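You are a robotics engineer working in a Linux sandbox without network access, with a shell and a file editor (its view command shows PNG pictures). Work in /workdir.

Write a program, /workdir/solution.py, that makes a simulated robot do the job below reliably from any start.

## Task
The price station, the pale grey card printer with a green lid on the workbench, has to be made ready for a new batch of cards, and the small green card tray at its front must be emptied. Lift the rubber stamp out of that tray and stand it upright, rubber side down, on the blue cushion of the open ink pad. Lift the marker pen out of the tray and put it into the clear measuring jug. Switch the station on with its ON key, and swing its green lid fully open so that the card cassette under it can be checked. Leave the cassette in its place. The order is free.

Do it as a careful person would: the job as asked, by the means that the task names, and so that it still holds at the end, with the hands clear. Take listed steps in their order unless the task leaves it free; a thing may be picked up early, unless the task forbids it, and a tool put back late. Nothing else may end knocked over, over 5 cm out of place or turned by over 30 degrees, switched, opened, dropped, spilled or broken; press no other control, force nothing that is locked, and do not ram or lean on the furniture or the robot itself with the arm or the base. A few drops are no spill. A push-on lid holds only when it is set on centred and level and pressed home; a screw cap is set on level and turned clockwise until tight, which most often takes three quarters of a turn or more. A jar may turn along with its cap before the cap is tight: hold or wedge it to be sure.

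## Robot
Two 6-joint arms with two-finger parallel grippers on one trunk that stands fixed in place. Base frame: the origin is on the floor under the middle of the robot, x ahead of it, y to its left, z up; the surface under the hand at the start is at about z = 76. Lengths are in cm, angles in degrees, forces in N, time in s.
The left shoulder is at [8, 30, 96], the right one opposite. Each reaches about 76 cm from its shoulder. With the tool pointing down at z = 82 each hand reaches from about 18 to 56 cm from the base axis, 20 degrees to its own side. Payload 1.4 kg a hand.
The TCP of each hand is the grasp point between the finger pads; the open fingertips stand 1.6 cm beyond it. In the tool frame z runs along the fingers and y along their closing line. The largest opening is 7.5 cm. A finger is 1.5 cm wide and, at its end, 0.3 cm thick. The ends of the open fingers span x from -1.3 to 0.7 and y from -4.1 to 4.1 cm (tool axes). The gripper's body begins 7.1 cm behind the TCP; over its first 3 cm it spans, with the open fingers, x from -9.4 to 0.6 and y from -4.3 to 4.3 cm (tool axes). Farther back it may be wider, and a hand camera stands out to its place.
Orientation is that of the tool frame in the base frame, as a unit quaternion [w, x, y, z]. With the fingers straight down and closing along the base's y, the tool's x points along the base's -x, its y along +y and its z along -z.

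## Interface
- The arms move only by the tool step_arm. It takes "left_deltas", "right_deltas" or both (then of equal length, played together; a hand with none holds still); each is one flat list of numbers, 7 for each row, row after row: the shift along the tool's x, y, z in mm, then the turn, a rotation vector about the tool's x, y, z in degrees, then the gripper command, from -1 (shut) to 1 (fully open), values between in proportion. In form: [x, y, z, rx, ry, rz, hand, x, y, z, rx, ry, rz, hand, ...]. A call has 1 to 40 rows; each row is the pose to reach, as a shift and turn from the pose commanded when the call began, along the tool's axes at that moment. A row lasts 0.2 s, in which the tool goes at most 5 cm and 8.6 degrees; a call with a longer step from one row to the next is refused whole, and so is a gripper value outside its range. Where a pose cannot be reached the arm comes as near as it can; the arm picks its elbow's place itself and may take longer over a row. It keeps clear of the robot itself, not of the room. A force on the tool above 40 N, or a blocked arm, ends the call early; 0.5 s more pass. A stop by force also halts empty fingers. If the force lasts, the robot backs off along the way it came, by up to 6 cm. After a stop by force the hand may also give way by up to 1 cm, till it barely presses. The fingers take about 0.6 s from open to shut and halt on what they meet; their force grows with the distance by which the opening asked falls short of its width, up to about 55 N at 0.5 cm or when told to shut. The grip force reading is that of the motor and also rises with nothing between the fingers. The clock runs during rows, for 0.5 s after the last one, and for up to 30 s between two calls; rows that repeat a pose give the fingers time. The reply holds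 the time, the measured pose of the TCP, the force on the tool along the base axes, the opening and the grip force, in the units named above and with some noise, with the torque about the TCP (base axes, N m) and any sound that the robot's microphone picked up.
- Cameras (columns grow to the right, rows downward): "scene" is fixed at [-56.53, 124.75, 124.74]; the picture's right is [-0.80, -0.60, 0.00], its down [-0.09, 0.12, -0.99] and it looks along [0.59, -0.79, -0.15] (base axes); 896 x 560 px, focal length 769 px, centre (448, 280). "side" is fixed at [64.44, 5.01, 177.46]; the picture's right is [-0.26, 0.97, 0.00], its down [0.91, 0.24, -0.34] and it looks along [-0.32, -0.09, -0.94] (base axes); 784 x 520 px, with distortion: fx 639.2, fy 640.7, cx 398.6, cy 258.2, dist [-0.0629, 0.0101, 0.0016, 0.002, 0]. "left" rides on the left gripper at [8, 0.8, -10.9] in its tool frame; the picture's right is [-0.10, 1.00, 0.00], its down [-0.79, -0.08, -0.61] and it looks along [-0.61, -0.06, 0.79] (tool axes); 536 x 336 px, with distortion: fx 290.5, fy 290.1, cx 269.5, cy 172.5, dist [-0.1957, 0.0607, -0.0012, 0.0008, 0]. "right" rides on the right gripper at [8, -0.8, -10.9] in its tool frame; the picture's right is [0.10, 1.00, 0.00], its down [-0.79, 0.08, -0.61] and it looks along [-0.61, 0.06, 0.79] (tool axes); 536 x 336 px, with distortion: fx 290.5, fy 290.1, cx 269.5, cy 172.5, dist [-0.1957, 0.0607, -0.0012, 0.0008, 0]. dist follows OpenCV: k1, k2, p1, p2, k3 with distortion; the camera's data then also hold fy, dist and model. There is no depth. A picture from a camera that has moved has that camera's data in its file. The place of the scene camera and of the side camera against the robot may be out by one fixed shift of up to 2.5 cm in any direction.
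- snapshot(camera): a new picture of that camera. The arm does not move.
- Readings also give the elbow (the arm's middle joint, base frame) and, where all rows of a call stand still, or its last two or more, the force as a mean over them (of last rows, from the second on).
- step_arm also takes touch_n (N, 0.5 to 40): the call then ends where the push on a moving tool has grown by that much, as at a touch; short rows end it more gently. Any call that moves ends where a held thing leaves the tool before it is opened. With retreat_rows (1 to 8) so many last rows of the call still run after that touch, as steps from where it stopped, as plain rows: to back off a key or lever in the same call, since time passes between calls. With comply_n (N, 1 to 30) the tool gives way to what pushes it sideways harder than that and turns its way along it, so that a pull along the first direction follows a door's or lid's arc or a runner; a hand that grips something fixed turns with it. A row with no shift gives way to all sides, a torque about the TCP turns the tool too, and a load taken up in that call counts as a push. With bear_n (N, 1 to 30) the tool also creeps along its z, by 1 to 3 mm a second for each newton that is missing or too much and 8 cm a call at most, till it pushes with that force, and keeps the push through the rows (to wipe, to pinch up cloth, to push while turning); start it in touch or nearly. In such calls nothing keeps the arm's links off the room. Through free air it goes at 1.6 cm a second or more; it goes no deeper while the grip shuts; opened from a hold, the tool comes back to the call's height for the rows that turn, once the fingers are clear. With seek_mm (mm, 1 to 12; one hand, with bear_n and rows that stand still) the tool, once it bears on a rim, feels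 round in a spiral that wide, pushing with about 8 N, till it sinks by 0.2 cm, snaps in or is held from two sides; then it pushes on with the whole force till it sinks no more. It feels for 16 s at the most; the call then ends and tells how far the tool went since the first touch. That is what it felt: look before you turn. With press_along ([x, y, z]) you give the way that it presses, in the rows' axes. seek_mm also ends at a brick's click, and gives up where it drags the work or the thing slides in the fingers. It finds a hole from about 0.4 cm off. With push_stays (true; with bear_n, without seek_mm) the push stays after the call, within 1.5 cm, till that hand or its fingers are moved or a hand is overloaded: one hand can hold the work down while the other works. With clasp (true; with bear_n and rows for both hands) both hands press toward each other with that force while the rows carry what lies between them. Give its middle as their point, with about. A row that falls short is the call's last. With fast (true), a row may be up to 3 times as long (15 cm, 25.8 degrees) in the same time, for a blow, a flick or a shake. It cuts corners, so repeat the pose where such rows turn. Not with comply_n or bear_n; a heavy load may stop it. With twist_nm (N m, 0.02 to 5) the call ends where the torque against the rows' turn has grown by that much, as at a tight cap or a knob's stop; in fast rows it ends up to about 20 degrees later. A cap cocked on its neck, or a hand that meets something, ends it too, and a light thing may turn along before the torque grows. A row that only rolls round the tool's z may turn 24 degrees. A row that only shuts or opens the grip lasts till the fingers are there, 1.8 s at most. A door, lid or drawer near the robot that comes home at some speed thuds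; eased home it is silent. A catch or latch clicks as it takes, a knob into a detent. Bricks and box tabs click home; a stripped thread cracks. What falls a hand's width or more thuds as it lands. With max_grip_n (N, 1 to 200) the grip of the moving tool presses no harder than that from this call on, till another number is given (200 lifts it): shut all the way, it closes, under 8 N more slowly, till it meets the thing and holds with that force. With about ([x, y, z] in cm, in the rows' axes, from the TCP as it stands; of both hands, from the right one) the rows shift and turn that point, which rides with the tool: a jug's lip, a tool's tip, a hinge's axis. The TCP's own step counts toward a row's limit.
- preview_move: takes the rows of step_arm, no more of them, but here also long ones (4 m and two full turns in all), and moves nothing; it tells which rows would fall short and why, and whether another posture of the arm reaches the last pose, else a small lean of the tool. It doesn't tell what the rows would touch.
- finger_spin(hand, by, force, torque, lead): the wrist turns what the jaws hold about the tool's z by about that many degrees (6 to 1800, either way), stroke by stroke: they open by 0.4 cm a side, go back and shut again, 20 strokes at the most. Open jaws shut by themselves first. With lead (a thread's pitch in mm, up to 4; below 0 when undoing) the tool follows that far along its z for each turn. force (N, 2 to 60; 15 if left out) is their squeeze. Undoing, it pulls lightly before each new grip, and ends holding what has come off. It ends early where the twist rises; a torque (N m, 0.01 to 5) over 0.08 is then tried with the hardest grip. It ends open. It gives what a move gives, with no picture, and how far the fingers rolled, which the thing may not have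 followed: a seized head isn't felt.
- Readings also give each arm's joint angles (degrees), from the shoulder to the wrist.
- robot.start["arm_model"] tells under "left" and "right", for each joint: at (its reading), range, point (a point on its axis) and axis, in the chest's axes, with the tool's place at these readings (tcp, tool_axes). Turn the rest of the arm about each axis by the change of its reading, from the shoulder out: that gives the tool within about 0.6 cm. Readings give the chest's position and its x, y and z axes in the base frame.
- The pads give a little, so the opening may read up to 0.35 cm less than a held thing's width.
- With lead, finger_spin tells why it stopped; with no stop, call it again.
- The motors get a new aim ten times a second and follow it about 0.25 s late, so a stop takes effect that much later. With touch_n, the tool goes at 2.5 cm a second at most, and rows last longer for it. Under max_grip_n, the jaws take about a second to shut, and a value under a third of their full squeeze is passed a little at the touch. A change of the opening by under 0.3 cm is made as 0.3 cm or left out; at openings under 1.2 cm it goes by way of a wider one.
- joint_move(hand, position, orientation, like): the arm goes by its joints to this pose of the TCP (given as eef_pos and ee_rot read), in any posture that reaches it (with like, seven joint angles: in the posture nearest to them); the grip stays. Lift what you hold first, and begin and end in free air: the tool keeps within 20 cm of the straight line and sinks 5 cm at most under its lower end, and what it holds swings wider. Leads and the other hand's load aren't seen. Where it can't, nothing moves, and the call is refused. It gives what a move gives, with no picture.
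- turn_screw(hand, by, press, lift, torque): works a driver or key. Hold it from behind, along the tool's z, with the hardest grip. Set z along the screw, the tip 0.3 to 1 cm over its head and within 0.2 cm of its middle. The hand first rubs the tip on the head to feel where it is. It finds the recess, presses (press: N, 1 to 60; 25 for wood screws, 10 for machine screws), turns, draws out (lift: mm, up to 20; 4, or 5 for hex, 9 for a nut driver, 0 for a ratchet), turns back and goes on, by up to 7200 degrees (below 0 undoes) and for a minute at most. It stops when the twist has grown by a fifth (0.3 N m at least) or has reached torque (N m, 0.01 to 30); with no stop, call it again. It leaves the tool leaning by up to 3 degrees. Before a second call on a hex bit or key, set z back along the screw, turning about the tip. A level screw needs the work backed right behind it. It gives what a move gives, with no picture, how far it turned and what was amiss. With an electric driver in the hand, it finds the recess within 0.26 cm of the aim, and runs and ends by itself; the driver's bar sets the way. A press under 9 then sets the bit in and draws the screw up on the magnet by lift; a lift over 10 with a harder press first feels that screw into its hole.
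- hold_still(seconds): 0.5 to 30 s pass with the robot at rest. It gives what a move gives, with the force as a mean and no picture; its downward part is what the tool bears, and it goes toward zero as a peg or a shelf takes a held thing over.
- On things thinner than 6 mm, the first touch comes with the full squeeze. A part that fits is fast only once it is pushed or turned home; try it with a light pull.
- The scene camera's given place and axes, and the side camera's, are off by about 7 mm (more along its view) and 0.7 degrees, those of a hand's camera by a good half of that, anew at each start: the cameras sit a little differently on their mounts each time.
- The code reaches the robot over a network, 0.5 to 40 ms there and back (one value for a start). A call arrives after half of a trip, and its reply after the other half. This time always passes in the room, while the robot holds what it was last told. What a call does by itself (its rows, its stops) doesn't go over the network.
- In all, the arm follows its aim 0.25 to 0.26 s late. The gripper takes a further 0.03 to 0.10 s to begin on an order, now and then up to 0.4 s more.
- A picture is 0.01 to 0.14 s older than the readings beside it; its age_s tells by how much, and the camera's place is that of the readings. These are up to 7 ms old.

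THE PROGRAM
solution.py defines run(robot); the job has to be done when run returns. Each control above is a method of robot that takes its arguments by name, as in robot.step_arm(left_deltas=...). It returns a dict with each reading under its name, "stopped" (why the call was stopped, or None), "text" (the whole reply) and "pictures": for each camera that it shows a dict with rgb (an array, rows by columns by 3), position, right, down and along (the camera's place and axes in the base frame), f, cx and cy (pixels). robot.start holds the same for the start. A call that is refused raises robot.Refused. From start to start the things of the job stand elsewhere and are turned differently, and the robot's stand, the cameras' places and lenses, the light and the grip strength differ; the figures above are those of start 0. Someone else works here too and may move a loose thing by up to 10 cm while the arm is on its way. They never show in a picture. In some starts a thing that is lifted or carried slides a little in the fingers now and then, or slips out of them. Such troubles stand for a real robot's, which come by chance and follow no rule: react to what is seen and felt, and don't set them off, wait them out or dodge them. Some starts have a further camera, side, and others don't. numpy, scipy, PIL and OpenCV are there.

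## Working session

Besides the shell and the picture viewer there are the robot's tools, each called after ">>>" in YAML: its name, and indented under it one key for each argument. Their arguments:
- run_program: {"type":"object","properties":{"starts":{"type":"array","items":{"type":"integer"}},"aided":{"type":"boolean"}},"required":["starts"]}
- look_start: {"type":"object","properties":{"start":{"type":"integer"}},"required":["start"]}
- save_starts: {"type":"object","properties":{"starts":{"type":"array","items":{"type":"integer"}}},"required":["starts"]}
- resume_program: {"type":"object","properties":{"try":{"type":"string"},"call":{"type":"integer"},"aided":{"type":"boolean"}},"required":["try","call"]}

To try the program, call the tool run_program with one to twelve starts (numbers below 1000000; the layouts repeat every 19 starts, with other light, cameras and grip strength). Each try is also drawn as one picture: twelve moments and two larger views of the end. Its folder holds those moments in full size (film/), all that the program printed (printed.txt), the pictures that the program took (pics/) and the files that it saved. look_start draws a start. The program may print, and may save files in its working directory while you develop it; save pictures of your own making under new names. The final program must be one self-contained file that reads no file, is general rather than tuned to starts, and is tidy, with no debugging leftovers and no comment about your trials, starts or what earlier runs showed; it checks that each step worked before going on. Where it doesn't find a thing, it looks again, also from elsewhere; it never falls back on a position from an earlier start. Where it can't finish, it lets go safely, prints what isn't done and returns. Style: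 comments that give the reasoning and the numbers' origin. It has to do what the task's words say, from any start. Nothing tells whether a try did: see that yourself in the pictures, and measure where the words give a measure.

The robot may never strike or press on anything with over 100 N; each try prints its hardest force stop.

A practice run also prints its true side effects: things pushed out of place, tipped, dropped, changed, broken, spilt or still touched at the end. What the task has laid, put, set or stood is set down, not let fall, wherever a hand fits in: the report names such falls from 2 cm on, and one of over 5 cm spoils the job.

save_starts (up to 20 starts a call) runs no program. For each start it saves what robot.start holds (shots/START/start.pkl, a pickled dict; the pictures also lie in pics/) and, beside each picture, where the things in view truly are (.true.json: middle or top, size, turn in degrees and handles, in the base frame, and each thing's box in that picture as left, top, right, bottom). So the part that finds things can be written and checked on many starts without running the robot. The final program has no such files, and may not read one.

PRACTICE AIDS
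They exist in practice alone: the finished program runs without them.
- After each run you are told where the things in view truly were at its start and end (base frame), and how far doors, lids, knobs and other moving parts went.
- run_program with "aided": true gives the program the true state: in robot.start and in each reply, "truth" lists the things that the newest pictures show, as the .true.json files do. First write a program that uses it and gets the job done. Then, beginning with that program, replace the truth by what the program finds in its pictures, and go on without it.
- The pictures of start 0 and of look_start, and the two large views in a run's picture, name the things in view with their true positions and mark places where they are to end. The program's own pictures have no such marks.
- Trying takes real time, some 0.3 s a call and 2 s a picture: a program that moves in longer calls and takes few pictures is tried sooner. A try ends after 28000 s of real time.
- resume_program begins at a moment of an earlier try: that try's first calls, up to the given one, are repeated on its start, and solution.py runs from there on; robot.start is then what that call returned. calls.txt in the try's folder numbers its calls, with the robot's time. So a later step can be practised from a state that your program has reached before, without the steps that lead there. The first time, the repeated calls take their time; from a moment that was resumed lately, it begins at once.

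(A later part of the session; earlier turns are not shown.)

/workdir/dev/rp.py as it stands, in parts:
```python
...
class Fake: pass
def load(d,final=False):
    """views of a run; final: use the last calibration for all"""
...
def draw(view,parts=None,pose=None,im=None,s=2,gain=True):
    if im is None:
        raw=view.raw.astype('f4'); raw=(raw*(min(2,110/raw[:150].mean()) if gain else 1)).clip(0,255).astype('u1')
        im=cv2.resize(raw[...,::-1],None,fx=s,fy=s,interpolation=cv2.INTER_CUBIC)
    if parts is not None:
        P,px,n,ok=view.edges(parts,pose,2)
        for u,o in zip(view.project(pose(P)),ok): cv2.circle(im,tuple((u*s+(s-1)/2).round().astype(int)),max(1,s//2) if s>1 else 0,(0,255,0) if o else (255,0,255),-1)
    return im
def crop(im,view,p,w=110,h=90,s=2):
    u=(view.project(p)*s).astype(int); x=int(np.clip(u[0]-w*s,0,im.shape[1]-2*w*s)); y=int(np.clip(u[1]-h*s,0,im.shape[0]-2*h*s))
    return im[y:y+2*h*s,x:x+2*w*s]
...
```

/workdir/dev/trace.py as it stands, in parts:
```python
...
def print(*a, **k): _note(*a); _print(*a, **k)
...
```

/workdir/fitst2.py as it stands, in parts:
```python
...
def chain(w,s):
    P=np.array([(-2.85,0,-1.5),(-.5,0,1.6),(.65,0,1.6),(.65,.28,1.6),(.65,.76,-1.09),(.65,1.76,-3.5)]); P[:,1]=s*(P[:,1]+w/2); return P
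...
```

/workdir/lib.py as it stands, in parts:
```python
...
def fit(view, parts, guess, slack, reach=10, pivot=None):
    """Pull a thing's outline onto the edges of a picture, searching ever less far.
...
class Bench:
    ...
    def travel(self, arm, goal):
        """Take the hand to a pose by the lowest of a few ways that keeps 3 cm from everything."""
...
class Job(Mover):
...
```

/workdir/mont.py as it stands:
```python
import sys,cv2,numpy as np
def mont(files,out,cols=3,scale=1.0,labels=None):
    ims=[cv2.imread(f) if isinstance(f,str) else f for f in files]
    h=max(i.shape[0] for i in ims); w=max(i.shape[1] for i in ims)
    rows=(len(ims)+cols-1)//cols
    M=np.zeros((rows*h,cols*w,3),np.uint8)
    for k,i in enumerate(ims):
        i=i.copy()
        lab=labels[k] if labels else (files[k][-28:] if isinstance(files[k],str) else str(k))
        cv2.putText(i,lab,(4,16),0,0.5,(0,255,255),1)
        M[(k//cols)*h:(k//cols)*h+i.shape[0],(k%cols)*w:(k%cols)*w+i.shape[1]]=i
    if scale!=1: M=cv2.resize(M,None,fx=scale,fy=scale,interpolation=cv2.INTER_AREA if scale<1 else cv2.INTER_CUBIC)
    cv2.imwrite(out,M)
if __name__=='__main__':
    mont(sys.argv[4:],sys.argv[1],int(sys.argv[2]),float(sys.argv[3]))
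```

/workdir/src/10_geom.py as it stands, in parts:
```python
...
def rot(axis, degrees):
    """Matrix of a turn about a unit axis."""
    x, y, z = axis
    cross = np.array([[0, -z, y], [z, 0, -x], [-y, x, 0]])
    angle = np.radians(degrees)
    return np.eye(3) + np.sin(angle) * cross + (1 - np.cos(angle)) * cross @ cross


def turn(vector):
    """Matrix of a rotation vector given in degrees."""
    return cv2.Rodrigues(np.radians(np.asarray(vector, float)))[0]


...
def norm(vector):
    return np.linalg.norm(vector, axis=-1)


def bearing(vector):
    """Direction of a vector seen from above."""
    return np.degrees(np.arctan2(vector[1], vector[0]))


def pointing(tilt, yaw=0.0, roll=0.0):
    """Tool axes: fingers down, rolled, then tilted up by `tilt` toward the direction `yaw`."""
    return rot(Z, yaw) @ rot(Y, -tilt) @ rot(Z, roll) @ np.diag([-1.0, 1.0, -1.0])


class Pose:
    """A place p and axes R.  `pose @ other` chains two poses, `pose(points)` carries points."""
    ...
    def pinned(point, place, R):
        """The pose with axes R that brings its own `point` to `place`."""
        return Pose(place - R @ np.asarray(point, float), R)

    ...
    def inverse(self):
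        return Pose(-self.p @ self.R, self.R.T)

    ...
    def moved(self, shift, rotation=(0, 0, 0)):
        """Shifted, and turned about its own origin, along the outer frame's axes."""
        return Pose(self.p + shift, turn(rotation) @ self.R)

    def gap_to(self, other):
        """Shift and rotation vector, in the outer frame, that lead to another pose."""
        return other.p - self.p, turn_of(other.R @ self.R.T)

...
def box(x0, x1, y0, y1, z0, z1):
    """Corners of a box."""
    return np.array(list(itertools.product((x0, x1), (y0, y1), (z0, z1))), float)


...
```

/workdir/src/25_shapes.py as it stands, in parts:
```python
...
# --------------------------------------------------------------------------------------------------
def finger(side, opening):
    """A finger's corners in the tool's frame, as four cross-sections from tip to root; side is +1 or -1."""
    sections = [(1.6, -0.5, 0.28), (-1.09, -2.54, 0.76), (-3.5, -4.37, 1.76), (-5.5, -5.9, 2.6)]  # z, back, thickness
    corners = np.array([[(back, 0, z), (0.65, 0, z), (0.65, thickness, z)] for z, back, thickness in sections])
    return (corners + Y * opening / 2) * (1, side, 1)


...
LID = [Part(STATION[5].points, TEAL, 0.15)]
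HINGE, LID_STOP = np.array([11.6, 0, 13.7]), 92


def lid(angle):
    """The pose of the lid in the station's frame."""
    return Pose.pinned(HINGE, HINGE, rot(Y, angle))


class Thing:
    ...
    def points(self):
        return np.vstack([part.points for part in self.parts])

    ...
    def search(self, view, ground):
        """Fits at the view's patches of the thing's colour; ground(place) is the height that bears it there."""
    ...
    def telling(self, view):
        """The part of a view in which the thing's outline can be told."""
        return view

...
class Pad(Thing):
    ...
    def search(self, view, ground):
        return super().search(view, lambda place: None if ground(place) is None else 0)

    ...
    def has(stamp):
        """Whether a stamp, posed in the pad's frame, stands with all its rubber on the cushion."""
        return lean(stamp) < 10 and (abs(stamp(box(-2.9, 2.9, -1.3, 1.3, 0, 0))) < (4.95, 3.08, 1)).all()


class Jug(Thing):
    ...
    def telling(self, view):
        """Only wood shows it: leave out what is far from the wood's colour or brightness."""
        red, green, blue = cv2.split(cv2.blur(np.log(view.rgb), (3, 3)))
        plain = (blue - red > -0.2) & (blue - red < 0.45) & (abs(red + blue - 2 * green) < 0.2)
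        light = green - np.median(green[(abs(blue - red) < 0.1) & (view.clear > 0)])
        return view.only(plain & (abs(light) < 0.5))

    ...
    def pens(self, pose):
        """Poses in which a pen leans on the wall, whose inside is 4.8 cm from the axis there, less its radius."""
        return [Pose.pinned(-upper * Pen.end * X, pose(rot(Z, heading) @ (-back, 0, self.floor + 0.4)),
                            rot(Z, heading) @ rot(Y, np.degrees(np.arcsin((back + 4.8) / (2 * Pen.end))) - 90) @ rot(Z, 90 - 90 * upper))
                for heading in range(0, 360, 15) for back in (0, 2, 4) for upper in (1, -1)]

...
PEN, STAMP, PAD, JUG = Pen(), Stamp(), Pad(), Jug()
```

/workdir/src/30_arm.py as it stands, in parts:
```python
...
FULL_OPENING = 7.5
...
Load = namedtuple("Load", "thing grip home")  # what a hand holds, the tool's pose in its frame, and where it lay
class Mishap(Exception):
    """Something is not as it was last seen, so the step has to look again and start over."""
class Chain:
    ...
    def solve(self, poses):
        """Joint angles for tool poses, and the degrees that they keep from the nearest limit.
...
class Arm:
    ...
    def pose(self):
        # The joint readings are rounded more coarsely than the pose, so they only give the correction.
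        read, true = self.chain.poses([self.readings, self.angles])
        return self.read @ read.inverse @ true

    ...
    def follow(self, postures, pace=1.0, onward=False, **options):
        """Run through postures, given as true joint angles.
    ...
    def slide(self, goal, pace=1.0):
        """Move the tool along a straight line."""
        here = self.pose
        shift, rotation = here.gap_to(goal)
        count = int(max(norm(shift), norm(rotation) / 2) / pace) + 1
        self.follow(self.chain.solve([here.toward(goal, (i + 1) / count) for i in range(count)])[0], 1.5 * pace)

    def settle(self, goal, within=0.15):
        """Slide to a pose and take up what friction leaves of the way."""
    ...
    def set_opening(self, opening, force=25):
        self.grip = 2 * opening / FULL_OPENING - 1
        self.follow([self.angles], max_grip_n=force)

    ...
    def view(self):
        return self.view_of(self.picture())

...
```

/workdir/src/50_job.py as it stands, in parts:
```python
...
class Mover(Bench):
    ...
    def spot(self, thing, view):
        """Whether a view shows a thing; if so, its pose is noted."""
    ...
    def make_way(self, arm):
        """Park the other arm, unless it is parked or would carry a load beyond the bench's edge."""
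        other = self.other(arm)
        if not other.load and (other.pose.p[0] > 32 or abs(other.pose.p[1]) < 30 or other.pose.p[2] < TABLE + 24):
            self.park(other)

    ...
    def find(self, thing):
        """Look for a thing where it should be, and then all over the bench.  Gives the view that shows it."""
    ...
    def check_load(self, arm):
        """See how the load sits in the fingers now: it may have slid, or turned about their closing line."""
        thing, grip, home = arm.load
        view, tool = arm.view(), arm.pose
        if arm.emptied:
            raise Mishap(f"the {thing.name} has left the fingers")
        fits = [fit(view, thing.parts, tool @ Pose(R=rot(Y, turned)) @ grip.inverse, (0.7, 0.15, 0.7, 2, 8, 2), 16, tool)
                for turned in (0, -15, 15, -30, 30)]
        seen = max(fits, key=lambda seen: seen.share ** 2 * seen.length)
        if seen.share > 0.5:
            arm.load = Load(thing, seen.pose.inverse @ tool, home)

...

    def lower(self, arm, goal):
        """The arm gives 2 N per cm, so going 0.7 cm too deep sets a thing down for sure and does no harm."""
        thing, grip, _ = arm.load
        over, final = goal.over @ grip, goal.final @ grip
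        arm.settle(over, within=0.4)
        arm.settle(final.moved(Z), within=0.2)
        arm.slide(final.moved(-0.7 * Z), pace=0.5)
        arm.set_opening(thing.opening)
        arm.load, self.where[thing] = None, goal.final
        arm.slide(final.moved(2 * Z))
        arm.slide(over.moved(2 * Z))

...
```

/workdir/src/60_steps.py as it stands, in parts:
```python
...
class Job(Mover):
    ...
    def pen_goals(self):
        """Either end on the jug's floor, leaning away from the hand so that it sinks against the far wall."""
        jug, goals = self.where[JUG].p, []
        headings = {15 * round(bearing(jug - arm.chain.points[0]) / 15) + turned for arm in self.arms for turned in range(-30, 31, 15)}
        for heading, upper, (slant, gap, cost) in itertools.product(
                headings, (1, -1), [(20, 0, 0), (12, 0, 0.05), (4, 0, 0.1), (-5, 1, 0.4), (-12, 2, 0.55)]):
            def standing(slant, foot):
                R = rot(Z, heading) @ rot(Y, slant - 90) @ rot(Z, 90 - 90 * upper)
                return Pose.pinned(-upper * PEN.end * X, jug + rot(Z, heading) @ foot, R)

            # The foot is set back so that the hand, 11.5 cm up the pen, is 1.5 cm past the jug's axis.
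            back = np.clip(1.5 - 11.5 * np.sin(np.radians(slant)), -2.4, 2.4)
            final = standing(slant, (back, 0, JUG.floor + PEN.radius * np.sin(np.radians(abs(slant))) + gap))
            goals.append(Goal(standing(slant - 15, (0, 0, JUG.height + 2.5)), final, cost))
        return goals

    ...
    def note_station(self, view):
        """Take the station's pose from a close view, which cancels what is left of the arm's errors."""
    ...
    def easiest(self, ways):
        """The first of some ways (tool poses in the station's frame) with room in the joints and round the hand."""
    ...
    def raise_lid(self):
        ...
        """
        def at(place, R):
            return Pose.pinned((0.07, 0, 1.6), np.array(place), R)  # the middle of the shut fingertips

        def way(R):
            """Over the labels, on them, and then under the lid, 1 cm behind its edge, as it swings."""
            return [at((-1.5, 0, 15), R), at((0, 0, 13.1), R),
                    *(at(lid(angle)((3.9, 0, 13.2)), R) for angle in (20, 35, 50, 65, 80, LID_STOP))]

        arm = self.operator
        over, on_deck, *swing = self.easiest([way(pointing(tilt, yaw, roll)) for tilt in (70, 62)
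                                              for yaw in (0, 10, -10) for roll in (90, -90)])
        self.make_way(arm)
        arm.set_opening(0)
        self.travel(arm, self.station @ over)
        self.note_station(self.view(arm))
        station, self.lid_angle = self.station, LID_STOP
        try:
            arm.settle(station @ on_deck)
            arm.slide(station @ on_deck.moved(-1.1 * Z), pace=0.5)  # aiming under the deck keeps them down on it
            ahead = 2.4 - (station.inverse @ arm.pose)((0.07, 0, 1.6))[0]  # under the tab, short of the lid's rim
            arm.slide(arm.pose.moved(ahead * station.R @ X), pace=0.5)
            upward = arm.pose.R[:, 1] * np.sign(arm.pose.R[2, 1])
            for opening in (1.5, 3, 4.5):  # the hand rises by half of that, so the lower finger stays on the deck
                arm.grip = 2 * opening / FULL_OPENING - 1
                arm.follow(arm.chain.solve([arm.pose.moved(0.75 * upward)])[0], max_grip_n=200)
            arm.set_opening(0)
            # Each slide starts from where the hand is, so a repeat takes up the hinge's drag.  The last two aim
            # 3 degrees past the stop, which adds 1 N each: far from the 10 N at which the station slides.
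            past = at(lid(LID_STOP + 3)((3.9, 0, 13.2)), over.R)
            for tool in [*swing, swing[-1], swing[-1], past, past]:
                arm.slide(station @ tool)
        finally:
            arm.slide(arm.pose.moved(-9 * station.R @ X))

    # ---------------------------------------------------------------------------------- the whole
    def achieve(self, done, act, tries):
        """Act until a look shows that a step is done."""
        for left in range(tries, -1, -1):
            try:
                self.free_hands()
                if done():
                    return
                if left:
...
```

View /workdir/v/a.png

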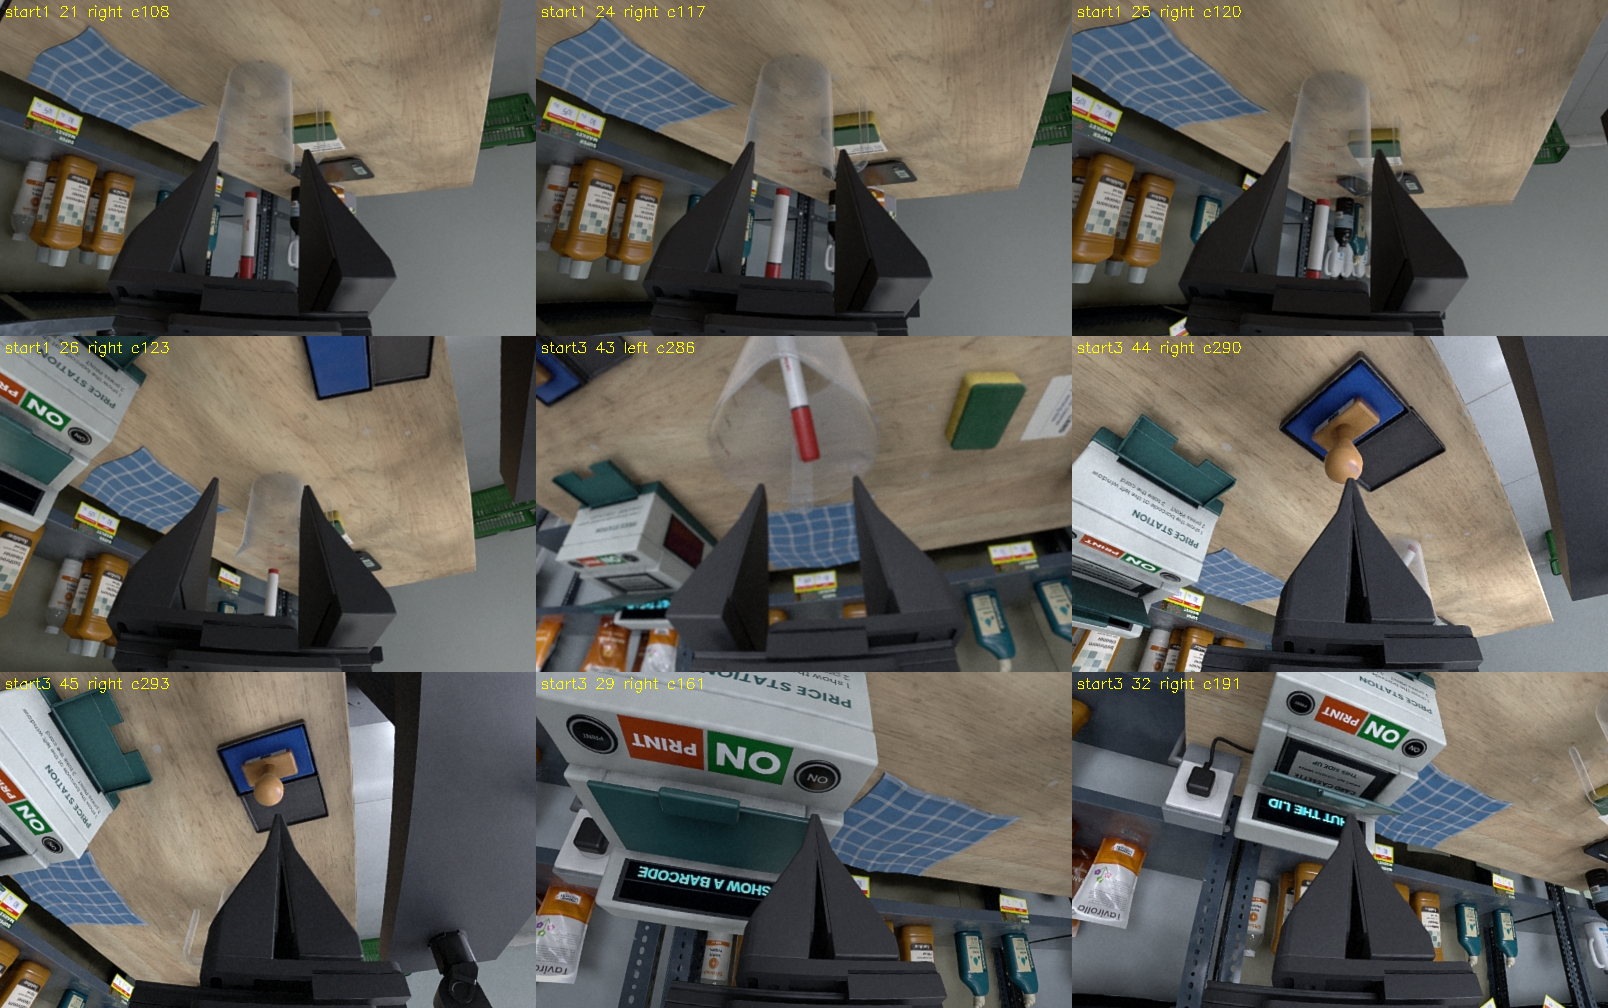

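```bash
cd /workdir/dev && cat > t_spot.py <<'E'
from rp import *
import re
TH={t.name:t for t in (PEN,STAMP,PAD,JUG)}
def spots(d):
    """(thing, view index, result) of each spot call in a run"""
    for l in open(f'/workdir/runs/{d}/trace.txt'):
        m=re.match(r'\d+ spot (.*) v(\d+) (True|False)',l)
        if m: yield TH[m[1]],int(m[2]),m[3]=='True'
class Run:
    def __init__(s,d):
        s.d=d; s.b,s.V=load(d); s.L=pickle.load(open(f'/workdir/runs/{d}/log.pkl','rb'))
        r=Fake(); r.start=s.L['start']; s.j=Job(r)
    def state(s,i):
        e=s.L['views'][i]; s.j.station=Pose(*e['station']); s.j.where={TH[k]:Pose(*x) for k,x in e['where'].items()}; return s.j,s.V[i]
    def fits(s,t,i):
        j,v=s.state(i); v=t.telling(v); f=t.search(v,j.ground)
        if t in j.where: f.append(fit(v,t.parts,j.where[t],t.slack))
        if t is PEN and JUG in j.where: f+=search(v,PEN.parts,JUG.pens(j.where[JUG]),(1,1,.5,8,8,8))
        return v,sorted(f,key=lambda f:-f.share**2*f.length)
if __name__=='__main__':
    ims=[];lab=[]
    for a in sys.argv[1:]:
        d,n,ids=a.split(':'); R=Run(d); t=dict(pen=PEN,stamp=STAMP,pad=PAD,jug=JUG)[n]
        for i in map(int,ids.split(',')):
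            v,f=R.fits(t,i); print(d,i,' | '.join('%.2f/%.0f %s'%(x.share,x.length,x.pose.p.round(1)) for x in f[:3]))
            if f:
                im=draw(v,t.parts,f[0].pose,s=2); im[cv2.resize(v.clear,None,fx=2,fy=2,interpolation=0)==0]//=2
                ims.append(crop(im,v,f[0].pose(t.spot),120,100)); lab.append(f'{d[4:]} {i}')
    mont(ims,'/workdir/v/a.png',3,1,labels=lab)
E
python3 t_spot.py 012_start1:jug:21,24,25,26 012_start3:stamp:44,45
```

```text
012_start1 21 0.75/33 [52.9 33.3 76.3] | 0.71/31 [53.  33.4 76.2] | 0.71/31 [53.  33.4 76.2]
012_start1 24 0.48/21 [53.5 33.8 76.4] | 0.40/20 [53.9 34.2 76. ] | 0.40/20 [53.9 34.2 76. ]
012_start1 25 0.47/18 [53.4 33.9 76.3] | 0.44/18 [53.7 34.3 76. ] | 0.44/18 [53.7 34.3 76. ]
012_start1 26 0.81/31 [52.8 33.1 76.2] | 0.80/31 [52.9 33.3 76.1] | 0.80/31 [53.  33.3 76.1]
012_start3 44 0.65/16 [30.3 -3.8 77.1] | 0.65/16 [30.3 -3.8 77.1] | 0.61/15 [30.3 -3.7 77.1]
012_start3 45 0.84/21 [30.1 -3.9 76.9] | 0.82/21 [30.1 -3.8 77.1] | 0.82/21 [30.1 -3.8 77.1]
```

View /workdir/v/a.png

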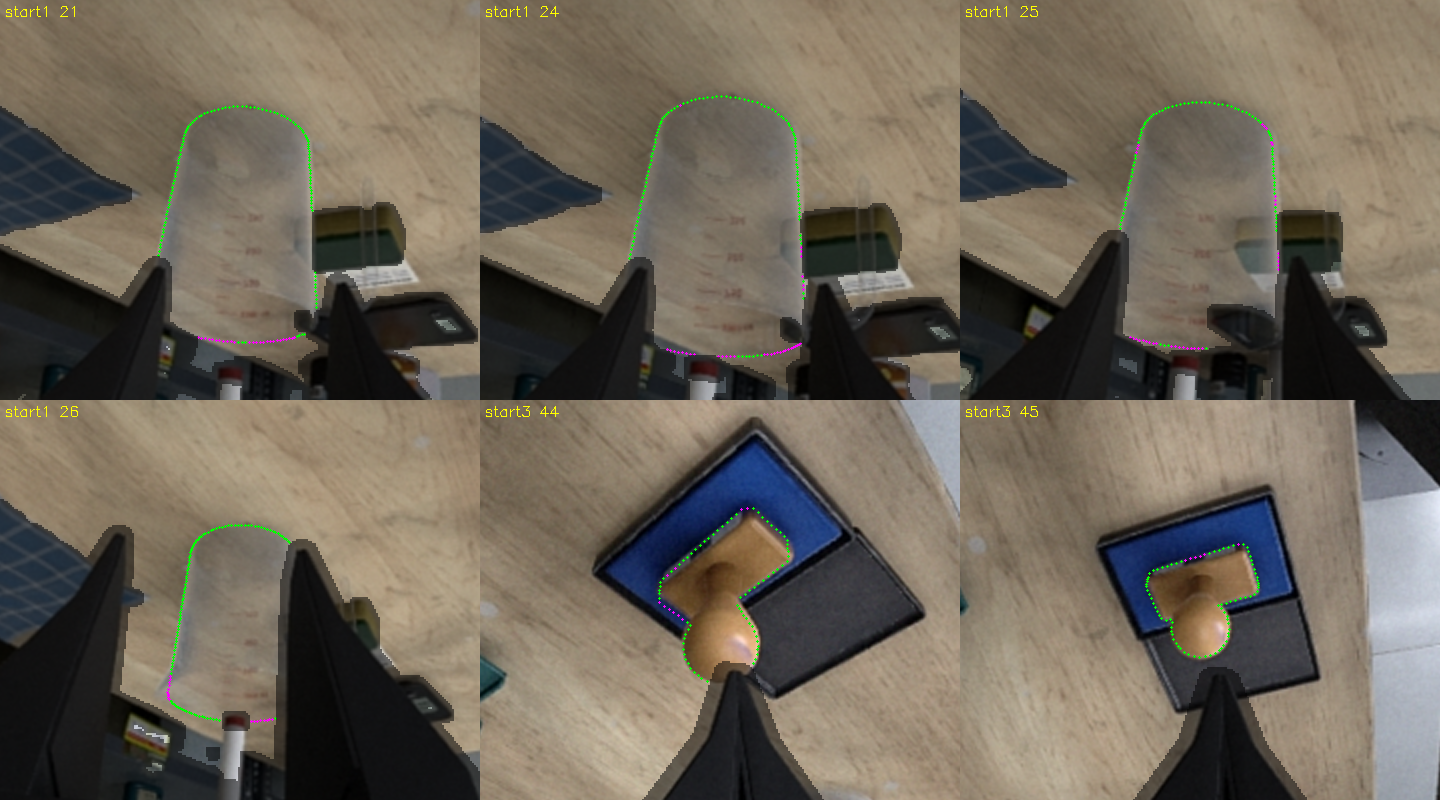

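```bash
cd /workdir && cat > dev/ed.py <<'E'
def sub(f,a,b,count=1):
    f='/workdir/src/'+f; s=open(f).read(); assert a in s,(f,a); open(f,'w').write(s.replace(a,b,count))
def between(f,a,z,new):
    """replace from the start of a up to (not including) z"""
    f='/workdir/src/'+f; s=open(f).read(); i=s.index(a); j=s.index(z,i); open(f,'w').write(s[:i]+new+s[j:])
E
cd dev && python3 - <<'E'
from ed import *
between('50_job.py','        fits = [fit(view, thing.parts, tool @ Pose(R=rot(Y, turned))','    def lower(','''        for turned in (0, -15, 15, -30, 30):  # the camera tells this turn poorly, so the least one that fits is taken
            seen = fit(view, thing.parts, tool @ Pose(R=rot(Y, turned)) @ grip.inverse, (0.7, 0.15, 0.5, 2, 4, 2), 16, tool)
            if seen.share > 0.6:
                arm.load = Load(thing, seen.pose.inverse @ tool, home)
                break

    def put(self, arm, goals, target=None):
        """Carry the load over the best of goals(), see that all is still as thought, and set it down."""
        def best_goal(staying):
            """`staying` is the worth given up for each degree that the hand need not turn."""
            options, (thing, grip, _) = goals(), arm.load
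            worths = self.worths(arm, thing, [grip], options)[0]
            if target and worths.max() < -0.5:
                raise Mishap(f"the {target.name} is out of reach with the {thing.name} held like this")
            turns = np.array([norm(arm.pose.gap_to(option.over @ grip)[1]) for option in options])
            return options[(worths - staying * turns * (worths > 0)).argmax()]

        goal = best_goal(0)
        for _ in range(5):
            self.travel(arm, goal.over @ arm.load.grip)
            if target and not self.spot(target, self.view(arm)):
                self.find(target)
                self.make_way(arm)
            self.check_load(arm)
            goal = best_goal(0.01)
            shift, rotation = arm.pose.gap_to(goal.over @ arm.load.grip)
            if norm(shift) < 4 and norm(rotation) < 35:
                return self.lower(arm, goal)
        raise Mishap(f"the {arm.load.thing.name} cannot be brought over its place")

''')
sub('50_job.py','''            return options[(worths - staying * turns * (worths > 0)).argmax()]
''','''            return options[np.where(worths > 0.2, worths + staying * (180 - turns), worths).argmax()]
''')
sub('60_steps.py','''        headings = {15 * round(bearing(jug - arm.chain.points[0]) / 15) + turned for arm in self.arms for turned in range(-30, 31, 15)}
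''','')
sub('60_steps.py','''                headings, (1, -1), [''','''                range(-75, 91, 15), (1, -1), [''')
between('60_steps.py','        def at(place, R):','    # ---------------------------------------------------------------------------------- the whole','''        def way(R):
            """The shut fingertips over the labels, on them, and then under the lid as it swings."""
            places = [(-1.5, 0, 15), (0, 0, 13.1), *(lid(angle)(LID_INSIDE) for angle in np.linspace(20, LID_STOP, 10))]
            return [Pose.pinned(TIPS, np.array(place), R) for place in places]

        def advance(x, most):
            """Straight ahead, until the fingertips are so far along the station."""
            arm.slide(arm.pose.moved(min(x - station.inverse(arm.pose(TIPS))[0], most) * station.R @ X), pace=0.5)

        arm = self.operator
        over, on_deck, *swing = self.easiest([way(pointing(tilt, yaw, roll)) for tilt in (70, 62)
                                              for yaw in (0, 10, -10) for roll in (90, -90)])
        self.make_way(arm)
        arm.set_opening(0)
        self.travel(arm, self.station @ over)
        self.note_station(self.view(arm))
        station, self.lid_angle = self.station, LID_STOP
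        try:
            arm.settle(station @ on_deck)
            arm.slide(station @ on_deck.moved(-1.1 * Z), pace=0.5)  # aiming under the deck keeps them down on it
            advance(2.4, 3)  # under the tab, and short of the lid's rim
            upward = arm.pose.R[:, 1] * np.sign(arm.pose.R[2, 1])
            for opening in (1.5, 3, 4.5):  # the hand rises by half of that, so the lower finger stays on the deck
                arm.grip = 2 * opening / FULL_OPENING - 1
                arm.follow(arm.chain.solve([arm.pose.moved(0.75 * upward)])[0], max_grip_n=200)
            if arm.opening < 3:
                raise Mishap("the lid's catch did not give")
            arm.set_opening(0)  # the lid stays at about 28 degrees, held by its hinge's friction
            arm.settle(station @ swing[0], within=0.3)
            arm.follow(arm.chain.solve([station @ tool for tool in swing[1:]])[0])
            # The soft arm trails by the hinge's drag, which these steps take up.  At the stop each adds
            # under 1 N: far from the 10 N at which the station slides.
            for _ in range(5):
                advance(lid(LID_STOP + 3)(LID_INSIDE)[0], 1.5)
        finally:
            advance(-2, 0)

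''')
sub('25_shapes.py','''HINGE, LID_STOP = np.array([11.6, 0, 13.7]), 92
''','''HINGE, LID_STOP = np.array([11.6, 0, 13.7]), 92
LID_INSIDE = (4.7, 0, 13.35)  # where the lid is pushed: 1.8 cm behind its edge, so that the fingers cannot slip over it
''')
sub('25_shapes.py','''def finger(side, opening):''','''TIPS = (0.07, 0, 1.6)  # the middle of the shut fingers' end, in the tool's frame


def finger(side, opening):''')
sub('25_shapes.py','''(abs(stamp(box(-2.9, 2.9, -1.3, 1.3, 0, 0))) < (4.95, 3.08, 1)).all()''','''(abs(stamp(box(-2.9, 2.9, -1.3, 1.3, 0, 0))[:, :2]) < (4.95, 3.08)).all()''')
sub('60_steps.py','''            advance(-2, 0)
''','''            arm.slide(arm.pose.moved(-9 * station.R @ X))
''')
E
cd .. && ./build.sh dev/log.py dev/trace.py
```

```text
(no output)
```

>>> run_program:
  starts: [3,4,5,6,7,8]

```text
start 3: the program ran to its end; ended at 340 s after 214 calls; force stops 0; side effects: none; picture: runs/013_start3/film.png
truly, at the start (base frame, cm): rubber stamp middle [49.0, -14.5, 82.3], turned 0.0 degrees; pad top [30.8, -4.4, 77.4], turned 6.0 degrees; marker pen middle [46.0, -8.8, 79.3], turned 0.0 degrees; measuring jug middle [42.4, 22.4, 83.2], turned -11.0 degrees; price station power key middle [55.2, -6.0, 88.6], slid to -0.0 (shut 0.0, open 0.2); price station lid middle [62.0, -12.0, 89.7], turned to -0.0 degrees (shut 0.0, open 92.0); price station print key middle [55.2, -18.0, 88.6], slid to -0.0 (shut 0.0, open 0.2); sponge middle [52.0, 43.0, 77.6]; card cassette middle [63.0, -12.0, 87.5], turned -90.0 degrees; price station middle [59.3, -11.9, 85.2], turned -90.0 degrees; ink pad middle [30.4, -0.8, 76.8], turned 6.0 degrees; returns card middle [55.0, 55.0, 76.0], turned -5.0 degrees; price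 station plug middle [77.8, -27.5, 84.8], turned -90.0 degrees; kitchen scale tare button middle [50.4, 65.5, 77.9], slid to -0.0 (shut 0.0, open 0.2); price station cord middle [75.7, -23.1, 77.5]; cleaning cloth middle [78.9, 15.6, 76.1], its own corners [[66.4, 28.7, 76.1], [65.5, 5.0, 76.3], [89.8, 3.6, 76.1], [90.7, 27.3, 76.2]], 100% lying open
truly, at the end (base frame, cm): rubber stamp middle [30.8, -4.2, 81.3], turned 4.0 degrees; pad top [30.8, -4.4, 77.4], turned 6.0 degrees; marker pen middle [41.7, 22.8, 82.0], turned -67.0 degrees; measuring jug middle [42.4, 22.4, 83.2], turned -11.0 degrees; price station power key middle [55.2, -6.0, 88.6], slid to -0.0 (shut 0.0, open 0.2); price station lid middle [67.0, -12.0, 94.5], turned to 92.0 degrees (shut 0.0, open 92.0); price station print key middle [55.2, -18.0, 88.6], slid to -0.0 (shut 0.0, open 0.2); sponge middle [52.0, 43.0, 77.6]; ink pad middle [30.4, -0.8, 76.8], turned 6.0 degrees; card cassette middle [63.0, -12.0, 87.5], turned -90.0 degrees; returns card middle [55.0, 55.0, 76.0], turned -5.0 degrees; price station middle [59.3, -11.9, 85.2], turned -90.0 degrees
truly, parts that move: price station power key slides from 0 (shut) to 2 (open) mm: -0 at the start, -0 to -0 on the way, -0 at the end; price station lid turns from 0 (shut) to 92 (open) degrees: -0 at the start, -0 to 92 on the way, 92 at the end; price station print key slides from 0 (shut) to 2 (open) mm: -0 at the start, -0 to -0 on the way, -0 at the end; kitchen scale tare button slides from 0 (shut) to 2 (open) mm: -0 at the start, -0 to -0 on the way, -0 at the end
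   [call 94 step_arm stopped: stopped in row 5 (left hand): the held thing left the tool; the commanded pose is now the measured one]
Looking again: the left arm was stopped: stopped in row 5 (left hand): the held thing left the tool; the commanded pose is now the measured one.
Done: the pen is in the jug, the stamp is on the ink pad, the station is on and its lid is open.
presses 1
calls 214 views 36 real s 426 cpu 22

start 4: the program ran to its end; ended at 334 s after 205 calls; force stops 0; side effects: none; picture: runs/013_start4/film.png
truly, at the start (base frame, cm): rubber stamp middle [49.0, -9.5, 82.3], turned 0.0 degrees; pad top [30.9, 34.2, 77.4], turned 169.0 degrees; marker pen middle [46.0, -3.8, 79.3], turned 0.0 degrees; measuring jug middle [53.7, 30.3, 83.2], turned -4.0 degrees; price station power key middle [55.2, -1.0, 88.6], slid to -0.0 (shut 0.0, open 0.2); price station lid middle [62.0, -7.0, 89.7], turned to -0.0 degrees (shut 0.0, open 92.0); ink pad middle [30.2, 30.6, 76.8], turned 169.0 degrees; price station print key middle [55.2, -13.0, 88.6], slid to -0.0 (shut 0.0, open 0.2); sponge middle [52.0, 48.0, 77.6]; price station middle [59.3, -6.9, 85.2], turned -90.0 degrees; returns card middle [55.0, 60.0, 76.0], turned -5.0 degrees; price station plug middle [77.8, -22.5, 84.8], turned -90.0 degrees; price station cord middle [75.7, -18.1, 77.5]; cleaning cloth middle [78.9, 20.6, 76.1], its own corners [[66.4, 33.7, 76.1], [65.5, 10.0, 76.3], [89.8, 8.6, 76.1], [90.7, 32.3, 76.2]], 100% lying open
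truly, at the end (base frame, cm): rubber stamp middle [30.7, 35.2, 81.3], turned -9.0 degrees; pad top [30.9, 34.2, 77.4], turned 169.0 degrees; marker pen middle [53.6, 31.2, 82.6], turned 44.0 degrees; measuring jug middle [53.7, 30.3, 83.2], turned -4.0 degrees; price station power key middle [55.2, -1.0, 88.6], slid to -0.0 (shut 0.0, open 0.2); price station lid middle [67.0, -7.0, 94.5], turned to 92.0 degrees (shut 0.0, open 92.0); ink pad middle [30.2, 30.6, 76.8], turned 169.0 degrees; price station print key middle [55.2, -13.0, 88.6], slid to -0.0 (shut 0.0, open 0.2); sponge middle [52.0, 48.0, 77.6]; card cassette middle [63.0, -7.0, 87.5], turned -90.0 degrees
truly, parts that move: price station power key slides from 0 (shut) to 2 (open) mm: -0 at the start, -0 to -0 on the way, -0 at the end; price station lid turns from 0 (shut) to 92 (open) degrees: -0 at the start, -0 to 92 on the way, 92 at the end; price station print key slides from 0 (shut) to 2 (open) mm: -0 at the start, -0 to -0 on the way, -0 at the end; kitchen scale tare button slides from 0 (shut) to 2 (open) mm: -0 at the start, -0 to -0 on the way, -0 at the end
Done: the pen is in the jug, the stamp is on the ink pad, the station is on and its lid is open.
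presses 1
calls 205 views 37 real s 424 cpu 23

start 5: the program ran to its end; ended at 379 s after 249 calls; force stops 0; side effects: none; picture: runs/013_start5/film.png
truly, at the start (base frame, cm): rubber stamp middle [54.0, -19.5, 82.3], turned 0.0 degrees; pad top [31.1, 13.1, 77.4], turned -75.0 degrees; marker pen middle [51.0, -13.8, 79.3], turned 0.0 degrees; measuring jug middle [58.3, 12.9, 83.2], turned -25.0 degrees; price station power key middle [60.2, -11.0, 88.6], slid to -0.0 (shut 0.0, open 0.2); price station lid middle [67.0, -17.0, 89.7], turned to -0.0 degrees (shut 0.0, open 92.0); ink pad middle [34.6, 14.1, 76.8], turned -75.0 degrees; sponge middle [57.0, 38.0, 77.6]; price station print key middle [60.2, -23.0, 88.6], slid to -0.0 (shut 0.0, open 0.2); returns card middle [60.0, 50.0, 76.0], turned -5.0 degrees; price station middle [64.3, -16.9, 85.2], turned -90.0 degrees; right workbench drawer middle [48.2, -8.5, 63.8], slid to 0.0 (shut 0.0, open 47.5); kitchen scale tare button middle [55.4, 60.5, 77.9], slid to -0.0 (shut 0.0, open 0.2); price station plug middle [82.8, -32.5, 84.8], turned -90.0 degrees; price station cord middle [80.7, -28.1, 77.5]; kitchen scale middle [64.0, 66.0, 76.9], turned -90.0 degrees
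truly, at the end (base frame, cm): rubber stamp middle [31.2, 13.9, 81.3], turned 104.0 degrees; pad top [31.1, 13.1, 77.4], turned -75.0 degrees; marker pen middle [57.8, 13.6, 81.8], turned 120.0 degrees; measuring jug middle [58.3, 12.9, 83.2], turned -25.0 degrees; price station power key middle [60.2, -11.0, 88.6], slid to -0.0 (shut 0.0, open 0.2); price station lid middle [72.0, -17.0, 94.5], turned to 92.0 degrees (shut 0.0, open 92.0); ink pad middle [34.6, 14.1, 76.8], turned -75.0 degrees; price station print key middle [60.2, -23.0, 88.6], slid to -0.0 (shut 0.0, open 0.2); sponge middle [57.0, 38.0, 77.6]; returns card middle [60.0, 50.0, 76.0], turned -5.0 degrees
truly, parts that move: price station power key slides from 0 (shut) to 2 (open) mm: -0 at the start, -0 to -0 on the way, -0 at the end; price station lid turns from 0 (shut) to 92 (open) degrees: -0 at the start, -0 to 92 on the way, 92 at the end; price station print key slides from 0 (shut) to 2 (open) mm: -0 at the start, -0 to -0 on the way, -0 at the end; right workbench drawer slides from 0 (shut) to 475 (open) mm: 0 at the start, 0 to 0 on the way, 0 at the end; kitchen scale tare button slides from 0 (shut) to 2 (open) mm: -0 at the start, -0 to -0 on the way, -0 at the end; middle workbench drawer slides from 0 (shut) to 475 (open) mm: 0 at the start, 0 to 0 on the way, 0 at the end
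Looking again: the rubber stamp is not under the hand.
Looking again: the rubber stamp is not under the hand.
Looking again: the rubber stamp is not under the hand.
Done: the pen is in the jug, the stamp is on the ink pad, the station is on and its lid is open.
presses 1
calls 249 views 48 real s 469 cpu 29

start 6: the program ran to its end; ended at 308 s after 198 calls; force stops 0; side effects: none; picture: runs/013_start6/film.png
truly, at the start (base frame, cm): rubber stamp middle [49.0, -19.5, 82.3], turned 0.0 degrees; pad top [34.0, -6.1, 77.4], turned 92.0 degrees; marker pen middle [46.0, -13.8, 79.3], turned 0.0 degrees; measuring jug middle [50.1, 7.7, 83.2], turned 1.0 degrees; price station power key middle [55.2, -11.0, 88.6], slid to -0.0 (shut 0.0, open 0.2); price station lid middle [62.0, -17.0, 89.7], turned to -0.0 degrees (shut 0.0, open 92.0); price station print key middle [55.2, -23.0, 88.6], slid to -0.0 (shut 0.0, open 0.2); sponge middle [52.0, 38.0, 77.6]; card cassette middle [63.0, -17.0, 87.5], turned -90.0 degrees; ink pad middle [30.4, -6.2, 76.8], turned 92.0 degrees; price station middle [59.3, -16.9, 85.2], turned -90.0 degrees; returns card middle [55.0, 50.0, 76.0], turned -5.0 degrees; kitchen scale tare button middle [50.4, 60.5, 77.9], slid to -0.0 (shut 0.0, open 0.2); price station plug middle [77.8, -32.5, 84.8], turned -90.0 degrees; price station cord middle [75.7, -28.1, 77.5]; kitchen scale middle [59.0, 66.0, 76.9], turned -90.0 degrees
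truly, at the end (base frame, cm): rubber stamp middle [33.6, -5.6, 81.3], turned 92.0 degrees; pad top [34.0, -6.1, 77.4], turned 92.0 degrees; marker pen middle [50.3, 8.1, 82.7], turned 30.0 degrees; measuring jug middle [50.1, 7.7, 83.2], turned 1.0 degrees; price station power key middle [55.2, -11.0, 88.6], slid to -0.0 (shut 0.0, open 0.2); price station lid middle [67.0, -17.0, 94.5], turned to 92.0 degrees (shut 0.0, open 92.0); price station print key middle [55.2, -23.0, 88.6], slid to -0.0 (shut 0.0, open 0.2); sponge middle [52.0, 38.0, 77.6]; ink pad middle [30.4, -6.2, 76.8], turned 92.0 degrees; card cassette middle [63.0, -17.0, 87.5], turned -90.0 degrees; returns card middle [55.0, 50.0, 76.0], turned -5.0 degrees; price station middle [59.3, -16.9, 85.2], turned -90.0 degrees; kitchen scale tare button middle [50.4, 60.5, 77.9], slid to -0.0 (shut 0.0, open 0.2)
truly, parts that move: price station power key slides from 0 (shut) to 2 (open) mm: -0 at the start, -0 to -0 on the way, -0 at the end; price station lid turns from 0 (shut) to 92 (open) degrees: -0 at the start, -0 to 92 on the way, 92 at the end; price station print key slides from 0 (shut) to 2 (open) mm: -0 at the start, -0 to -0 on the way, -0 at the end; kitchen scale tare button slides from 0 (shut) to 2 (open) mm: -0 at the start, -0 to -0 on the way, -0 at the end; right workbench drawer slides from 0 (shut) to 475 (open) mm: 0 at the start, 0 to 0 on the way, 0 at the end
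Done: the pen is in the jug, the stamp is on the ink pad, the station is on and its lid is open.
presses 1
calls 198 views 34 real s 395 cpu 20

start 7: the program ran to its end; ended at 708 s after 457 calls; force stops 0; side effects: none; picture: runs/013_start7/film.png
truly, at the start (base frame, cm): rubber stamp middle [49.0, -14.5, 82.3], turned 0.0 degrees; pad top [33.0, 22.8, 77.4], turned 31.0 degrees; marker pen middle [46.0, -8.8, 79.3], turned 0.0 degrees; measuring jug middle [51.8, 30.5, 83.2], turned 6.0 degrees; price station power key middle [55.2, -6.0, 88.6], slid to -0.0 (shut 0.0, open 0.2); price station lid middle [62.0, -12.0, 89.7], turned to -0.0 degrees (shut 0.0, open 92.0); ink pad middle [31.1, 25.9, 76.8], turned 31.0 degrees; price station print key middle [55.2, -18.0, 88.6], slid to -0.0 (shut 0.0, open 0.2); sponge middle [52.0, 43.0, 77.6]; price station middle [59.3, -11.9, 85.2], turned -90.0 degrees; returns card middle [55.0, 55.0, 76.0], turned -5.0 degrees; price station plug middle [77.8, -27.5, 84.8], turned -90.0 degrees; price station cord middle [75.7, -23.1, 77.5]; kitchen scale tare button middle [50.4, 65.5, 77.9], slid to -0.0 (shut 0.0, open 0.2); cleaning cloth middle [78.9, 15.6, 76.1], its own corners [[66.4, 28.7, 76.1], [65.5, 5.0, 76.3], [89.8, 3.6, 76.1], [90.7, 27.3, 76.2]], 100% lying open
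truly, at the end (base frame, cm): rubber stamp middle [32.8, 24.1, 81.3], turned 42.0 degrees; pad top [33.0, 22.8, 77.4], turned 32.0 degrees; marker pen middle [51.9, 30.6, 82.7], turned 14.0 degrees; measuring jug middle [51.8, 30.5, 83.2], turned 6.0 degrees; price station power key middle [55.2, -6.0, 88.6], slid to -0.0 (shut 0.0, open 0.2); price station lid middle [67.0, -12.0, 94.5], turned to 92.0 degrees (shut 0.0, open 92.0); ink pad middle [31.1, 25.9, 76.8], turned 32.0 degrees; price station print key middle [55.2, -18.0, 88.6], slid to -0.0 (shut 0.0, open 0.2); sponge middle [52.0, 43.0, 77.6]; card cassette middle [63.0, -12.0, 87.5], turned -90.0 degrees; returns card middle [55.0, 55.0, 76.0], turned -5.0 degrees; price station middle [59.3, -11.9, 85.2], turned -90.0 degrees
truly, parts that move: price station power key slides from 0 (shut) to 2 (open) mm: -0 at the start, -0 to -0 on the way, -0 at the end; price station lid turns from 0 (shut) to 92 (open) degrees: -0 at the start, -0 to 92 on the way, 92 at the end; price station print key slides from 0 (shut) to 2 (open) mm: -0 at the start, -0 to -0 on the way, -0 at the end; kitchen scale tare button slides from 0 (shut) to 2 (open) mm: -0 at the start, -0 to -0 on the way, -0 at the end; right workbench drawer slides from 0 (shut) to 475 (open) mm: 0 at the start, 0 to 0 on the way, 0 at the end
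   [call 67 step_arm stopped: stopped in row 6 (right hand): the held thing left the tool; the commanded pose is now the measured one]
Looking again: the right arm was stopped: stopped in row 6 (right hand): the held thing left the tool; the commanded pose is now the measured one.
Looking again: the marker pen is not under the hand.
Looking again: the marker pen is not under the hand.
Looking again: the right hand stays 3.8 cm short of its aim.
Looking again: the right hand stays 4.0 cm short of its aim.
Looking again: the right hand stays 2.2 cm short of its aim.
Looking again: the right hand stays 2.4 cm short of its aim.
Done: the pen is in the jug, the stamp is on the ink pad, the station is on and its lid is open.
presses 1
calls 457 views 85 real s 850 cpu 53

start 8: the program ran to its end; ended at 977 s after 561 calls; force stops 0; side effects: stamp tipped; marker is still touched; stamp was dropped, not set down; rubber stamp was let fall 16 cm into its place; picture: runs/013_start8/film.png
truly, at the start (base frame, cm): rubber stamp middle [54.0, -14.5, 82.3], turned 0.0 degrees; pad top [32.3, 19.6, 77.4], turned -136.0 degrees; marker pen middle [51.0, -8.8, 79.3], turned 0.0 degrees; measuring jug middle [64.0, 23.5, 83.2], turned 87.0 degrees; price station power key middle [60.2, -6.0, 88.6], slid to -0.0 (shut 0.0, open 0.2); price station lid middle [67.0, -12.0, 89.7], turned to -0.0 degrees (shut 0.0, open 92.0); ink pad middle [34.8, 17.0, 76.8], turned -136.0 degrees; price station print key middle [60.2, -18.0, 88.6], slid to -0.0 (shut 0.0, open 0.2); sponge middle [57.0, 43.0, 77.6]; returns card middle [60.0, 55.0, 76.0], turned -5.0 degrees; price station middle [64.3, -11.9, 85.2], turned -90.0 degrees; kitchen scale tare button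 middle [55.4, 65.5, 77.9], slid to -0.0 (shut 0.0, open 0.2); price station plug middle [82.8, -27.5, 84.8], turned -90.0 degrees; price station cord middle [80.7, -23.1, 77.5]
truly, at the end (base frame, cm): rubber stamp middle [54.6, -14.3, 80.0], turned 4.0 degrees; pad top [32.3, 19.6, 77.4], turned -136.0 degrees; marker pen middle [30.5, -32.7, 101.6], turned -1.0 degrees; measuring jug middle [64.0, 23.5, 83.2], turned 87.0 degrees; price station power key middle [60.6, -5.9, 88.6], slid to -0.0 (shut 0.0, open 0.2); price station lid middle [72.3, -12.0, 94.5], turned to 92.0 degrees (shut 0.0, open 92.0); ink pad middle [34.8, 17.0, 76.8], turned -136.0 degrees; price station print key middle [60.5, -17.9, 88.6], slid to -0.0 (shut 0.0, open 0.2); sponge middle [57.0, 43.0, 77.6]; middle workbench drawer middle [48.2, 37.0, 63.8], slid to 0.0 (shut 0.0, open 47.5)
truly, parts that move: price station power key slides from 0 (shut) to 2 (open) mm: -0 at the start, -0 to -0 on the way, -0 at the end; price station lid turns from 0 (shut) to 92 (open) degrees: -0 at the start, -0 to 92 on the way, 92 at the end; price station print key slides from 0 (shut) to 2 (open) mm: -0 at the start, -0 to -0 on the way, -0 at the end; kitchen scale tare button slides from 0 (shut) to 2 (open) mm: -0 at the start, -0 to -0 on the way, -0 at the end; middle workbench drawer slides from 0 (shut) to 475 (open) mm: 0 at the start, 0 to 0 on the way, 0 at the end; right workbench drawer slides from 0 (shut) to 475 (open) mm: 0 at the start, 0 to 0 on the way, 0 at the end
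the price station does not look as it did.
Looking again: the price station does not look as it did.
Looking again: the price station does not look as it did.
Looking again: the price station does not look as it did.
Looking again: the price station does not look as it did.
Looking again: the price station does not look as it did.
Looking again: the price station does not look as it did.
Looking again: the price station does not look as it did.
Looking again: the price station does not look as it did.
Looking again: the price station does not look as it did.
Looking again: the price station does not look as it did.
   [call 299 step_arm stopped: stopped in row 17 (right hand): the held thing left the tool; the commanded pose is now the measured one]
Looking again: the right arm was stopped: stopped in row 17 (right hand): the held thing left the tool; the commanded pose is now the measured one.
Looking again: the right hand stays 1.8 cm short of its aim.
Looking again: the right hand stays 1.0 cm short of its aim.
Looking again: the right hand stays 1.3 cm short of its aim.
Looking again: the right hand stays 1.3 cm short of its aim.
Looking again: the right hand stays 1.8 cm short of its aim.
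Looking again: the right hand stays 1.7 cm short of its aim.
Looking again: the right hand stays 2.2 cm short of its aim.
Looking again: the right hand stays 2.1 cm short of its aim.
Looking again: the right hand stays 2.2 cm short of its aim.
Looking again: the right hand stays 2.8 cm short of its aim.
Looking again: the right hand stays 2.8 cm short of its aim.
Looking again: the right hand stays 2.7 cm short of its aim.
Looking again: the right hand stays 2.1 cm short of its aim.
Looking again: the right hand stays 2.5 cm short of its aim.
Looking again: the right hand stays 2.1 cm short of its aim.
Looking again: the right hand stays 1.8 cm short of its aim.
Looking again: the right hand stays 2.0 cm short of its aim.
Looking again: the right hand stays 2.2 cm short of its aim.
Looking again: the right hand stays 2.8 cm short of its aim.
Looking again: the right hand stays 2.5 cm short of its aim.
Looking again: the right hand stays 2.9 cm short of its aim.
Not done: could not put the pen into the jug, because 8 tries did not bring it about.
Not done: could not switch the station on, because 10 tries did not bring it about.
Not done: could not stand the stamp on the ink pad, because 8 tries did not bring it about.
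presses 0
calls 561 views 100 real s 1328 cpu 80
```

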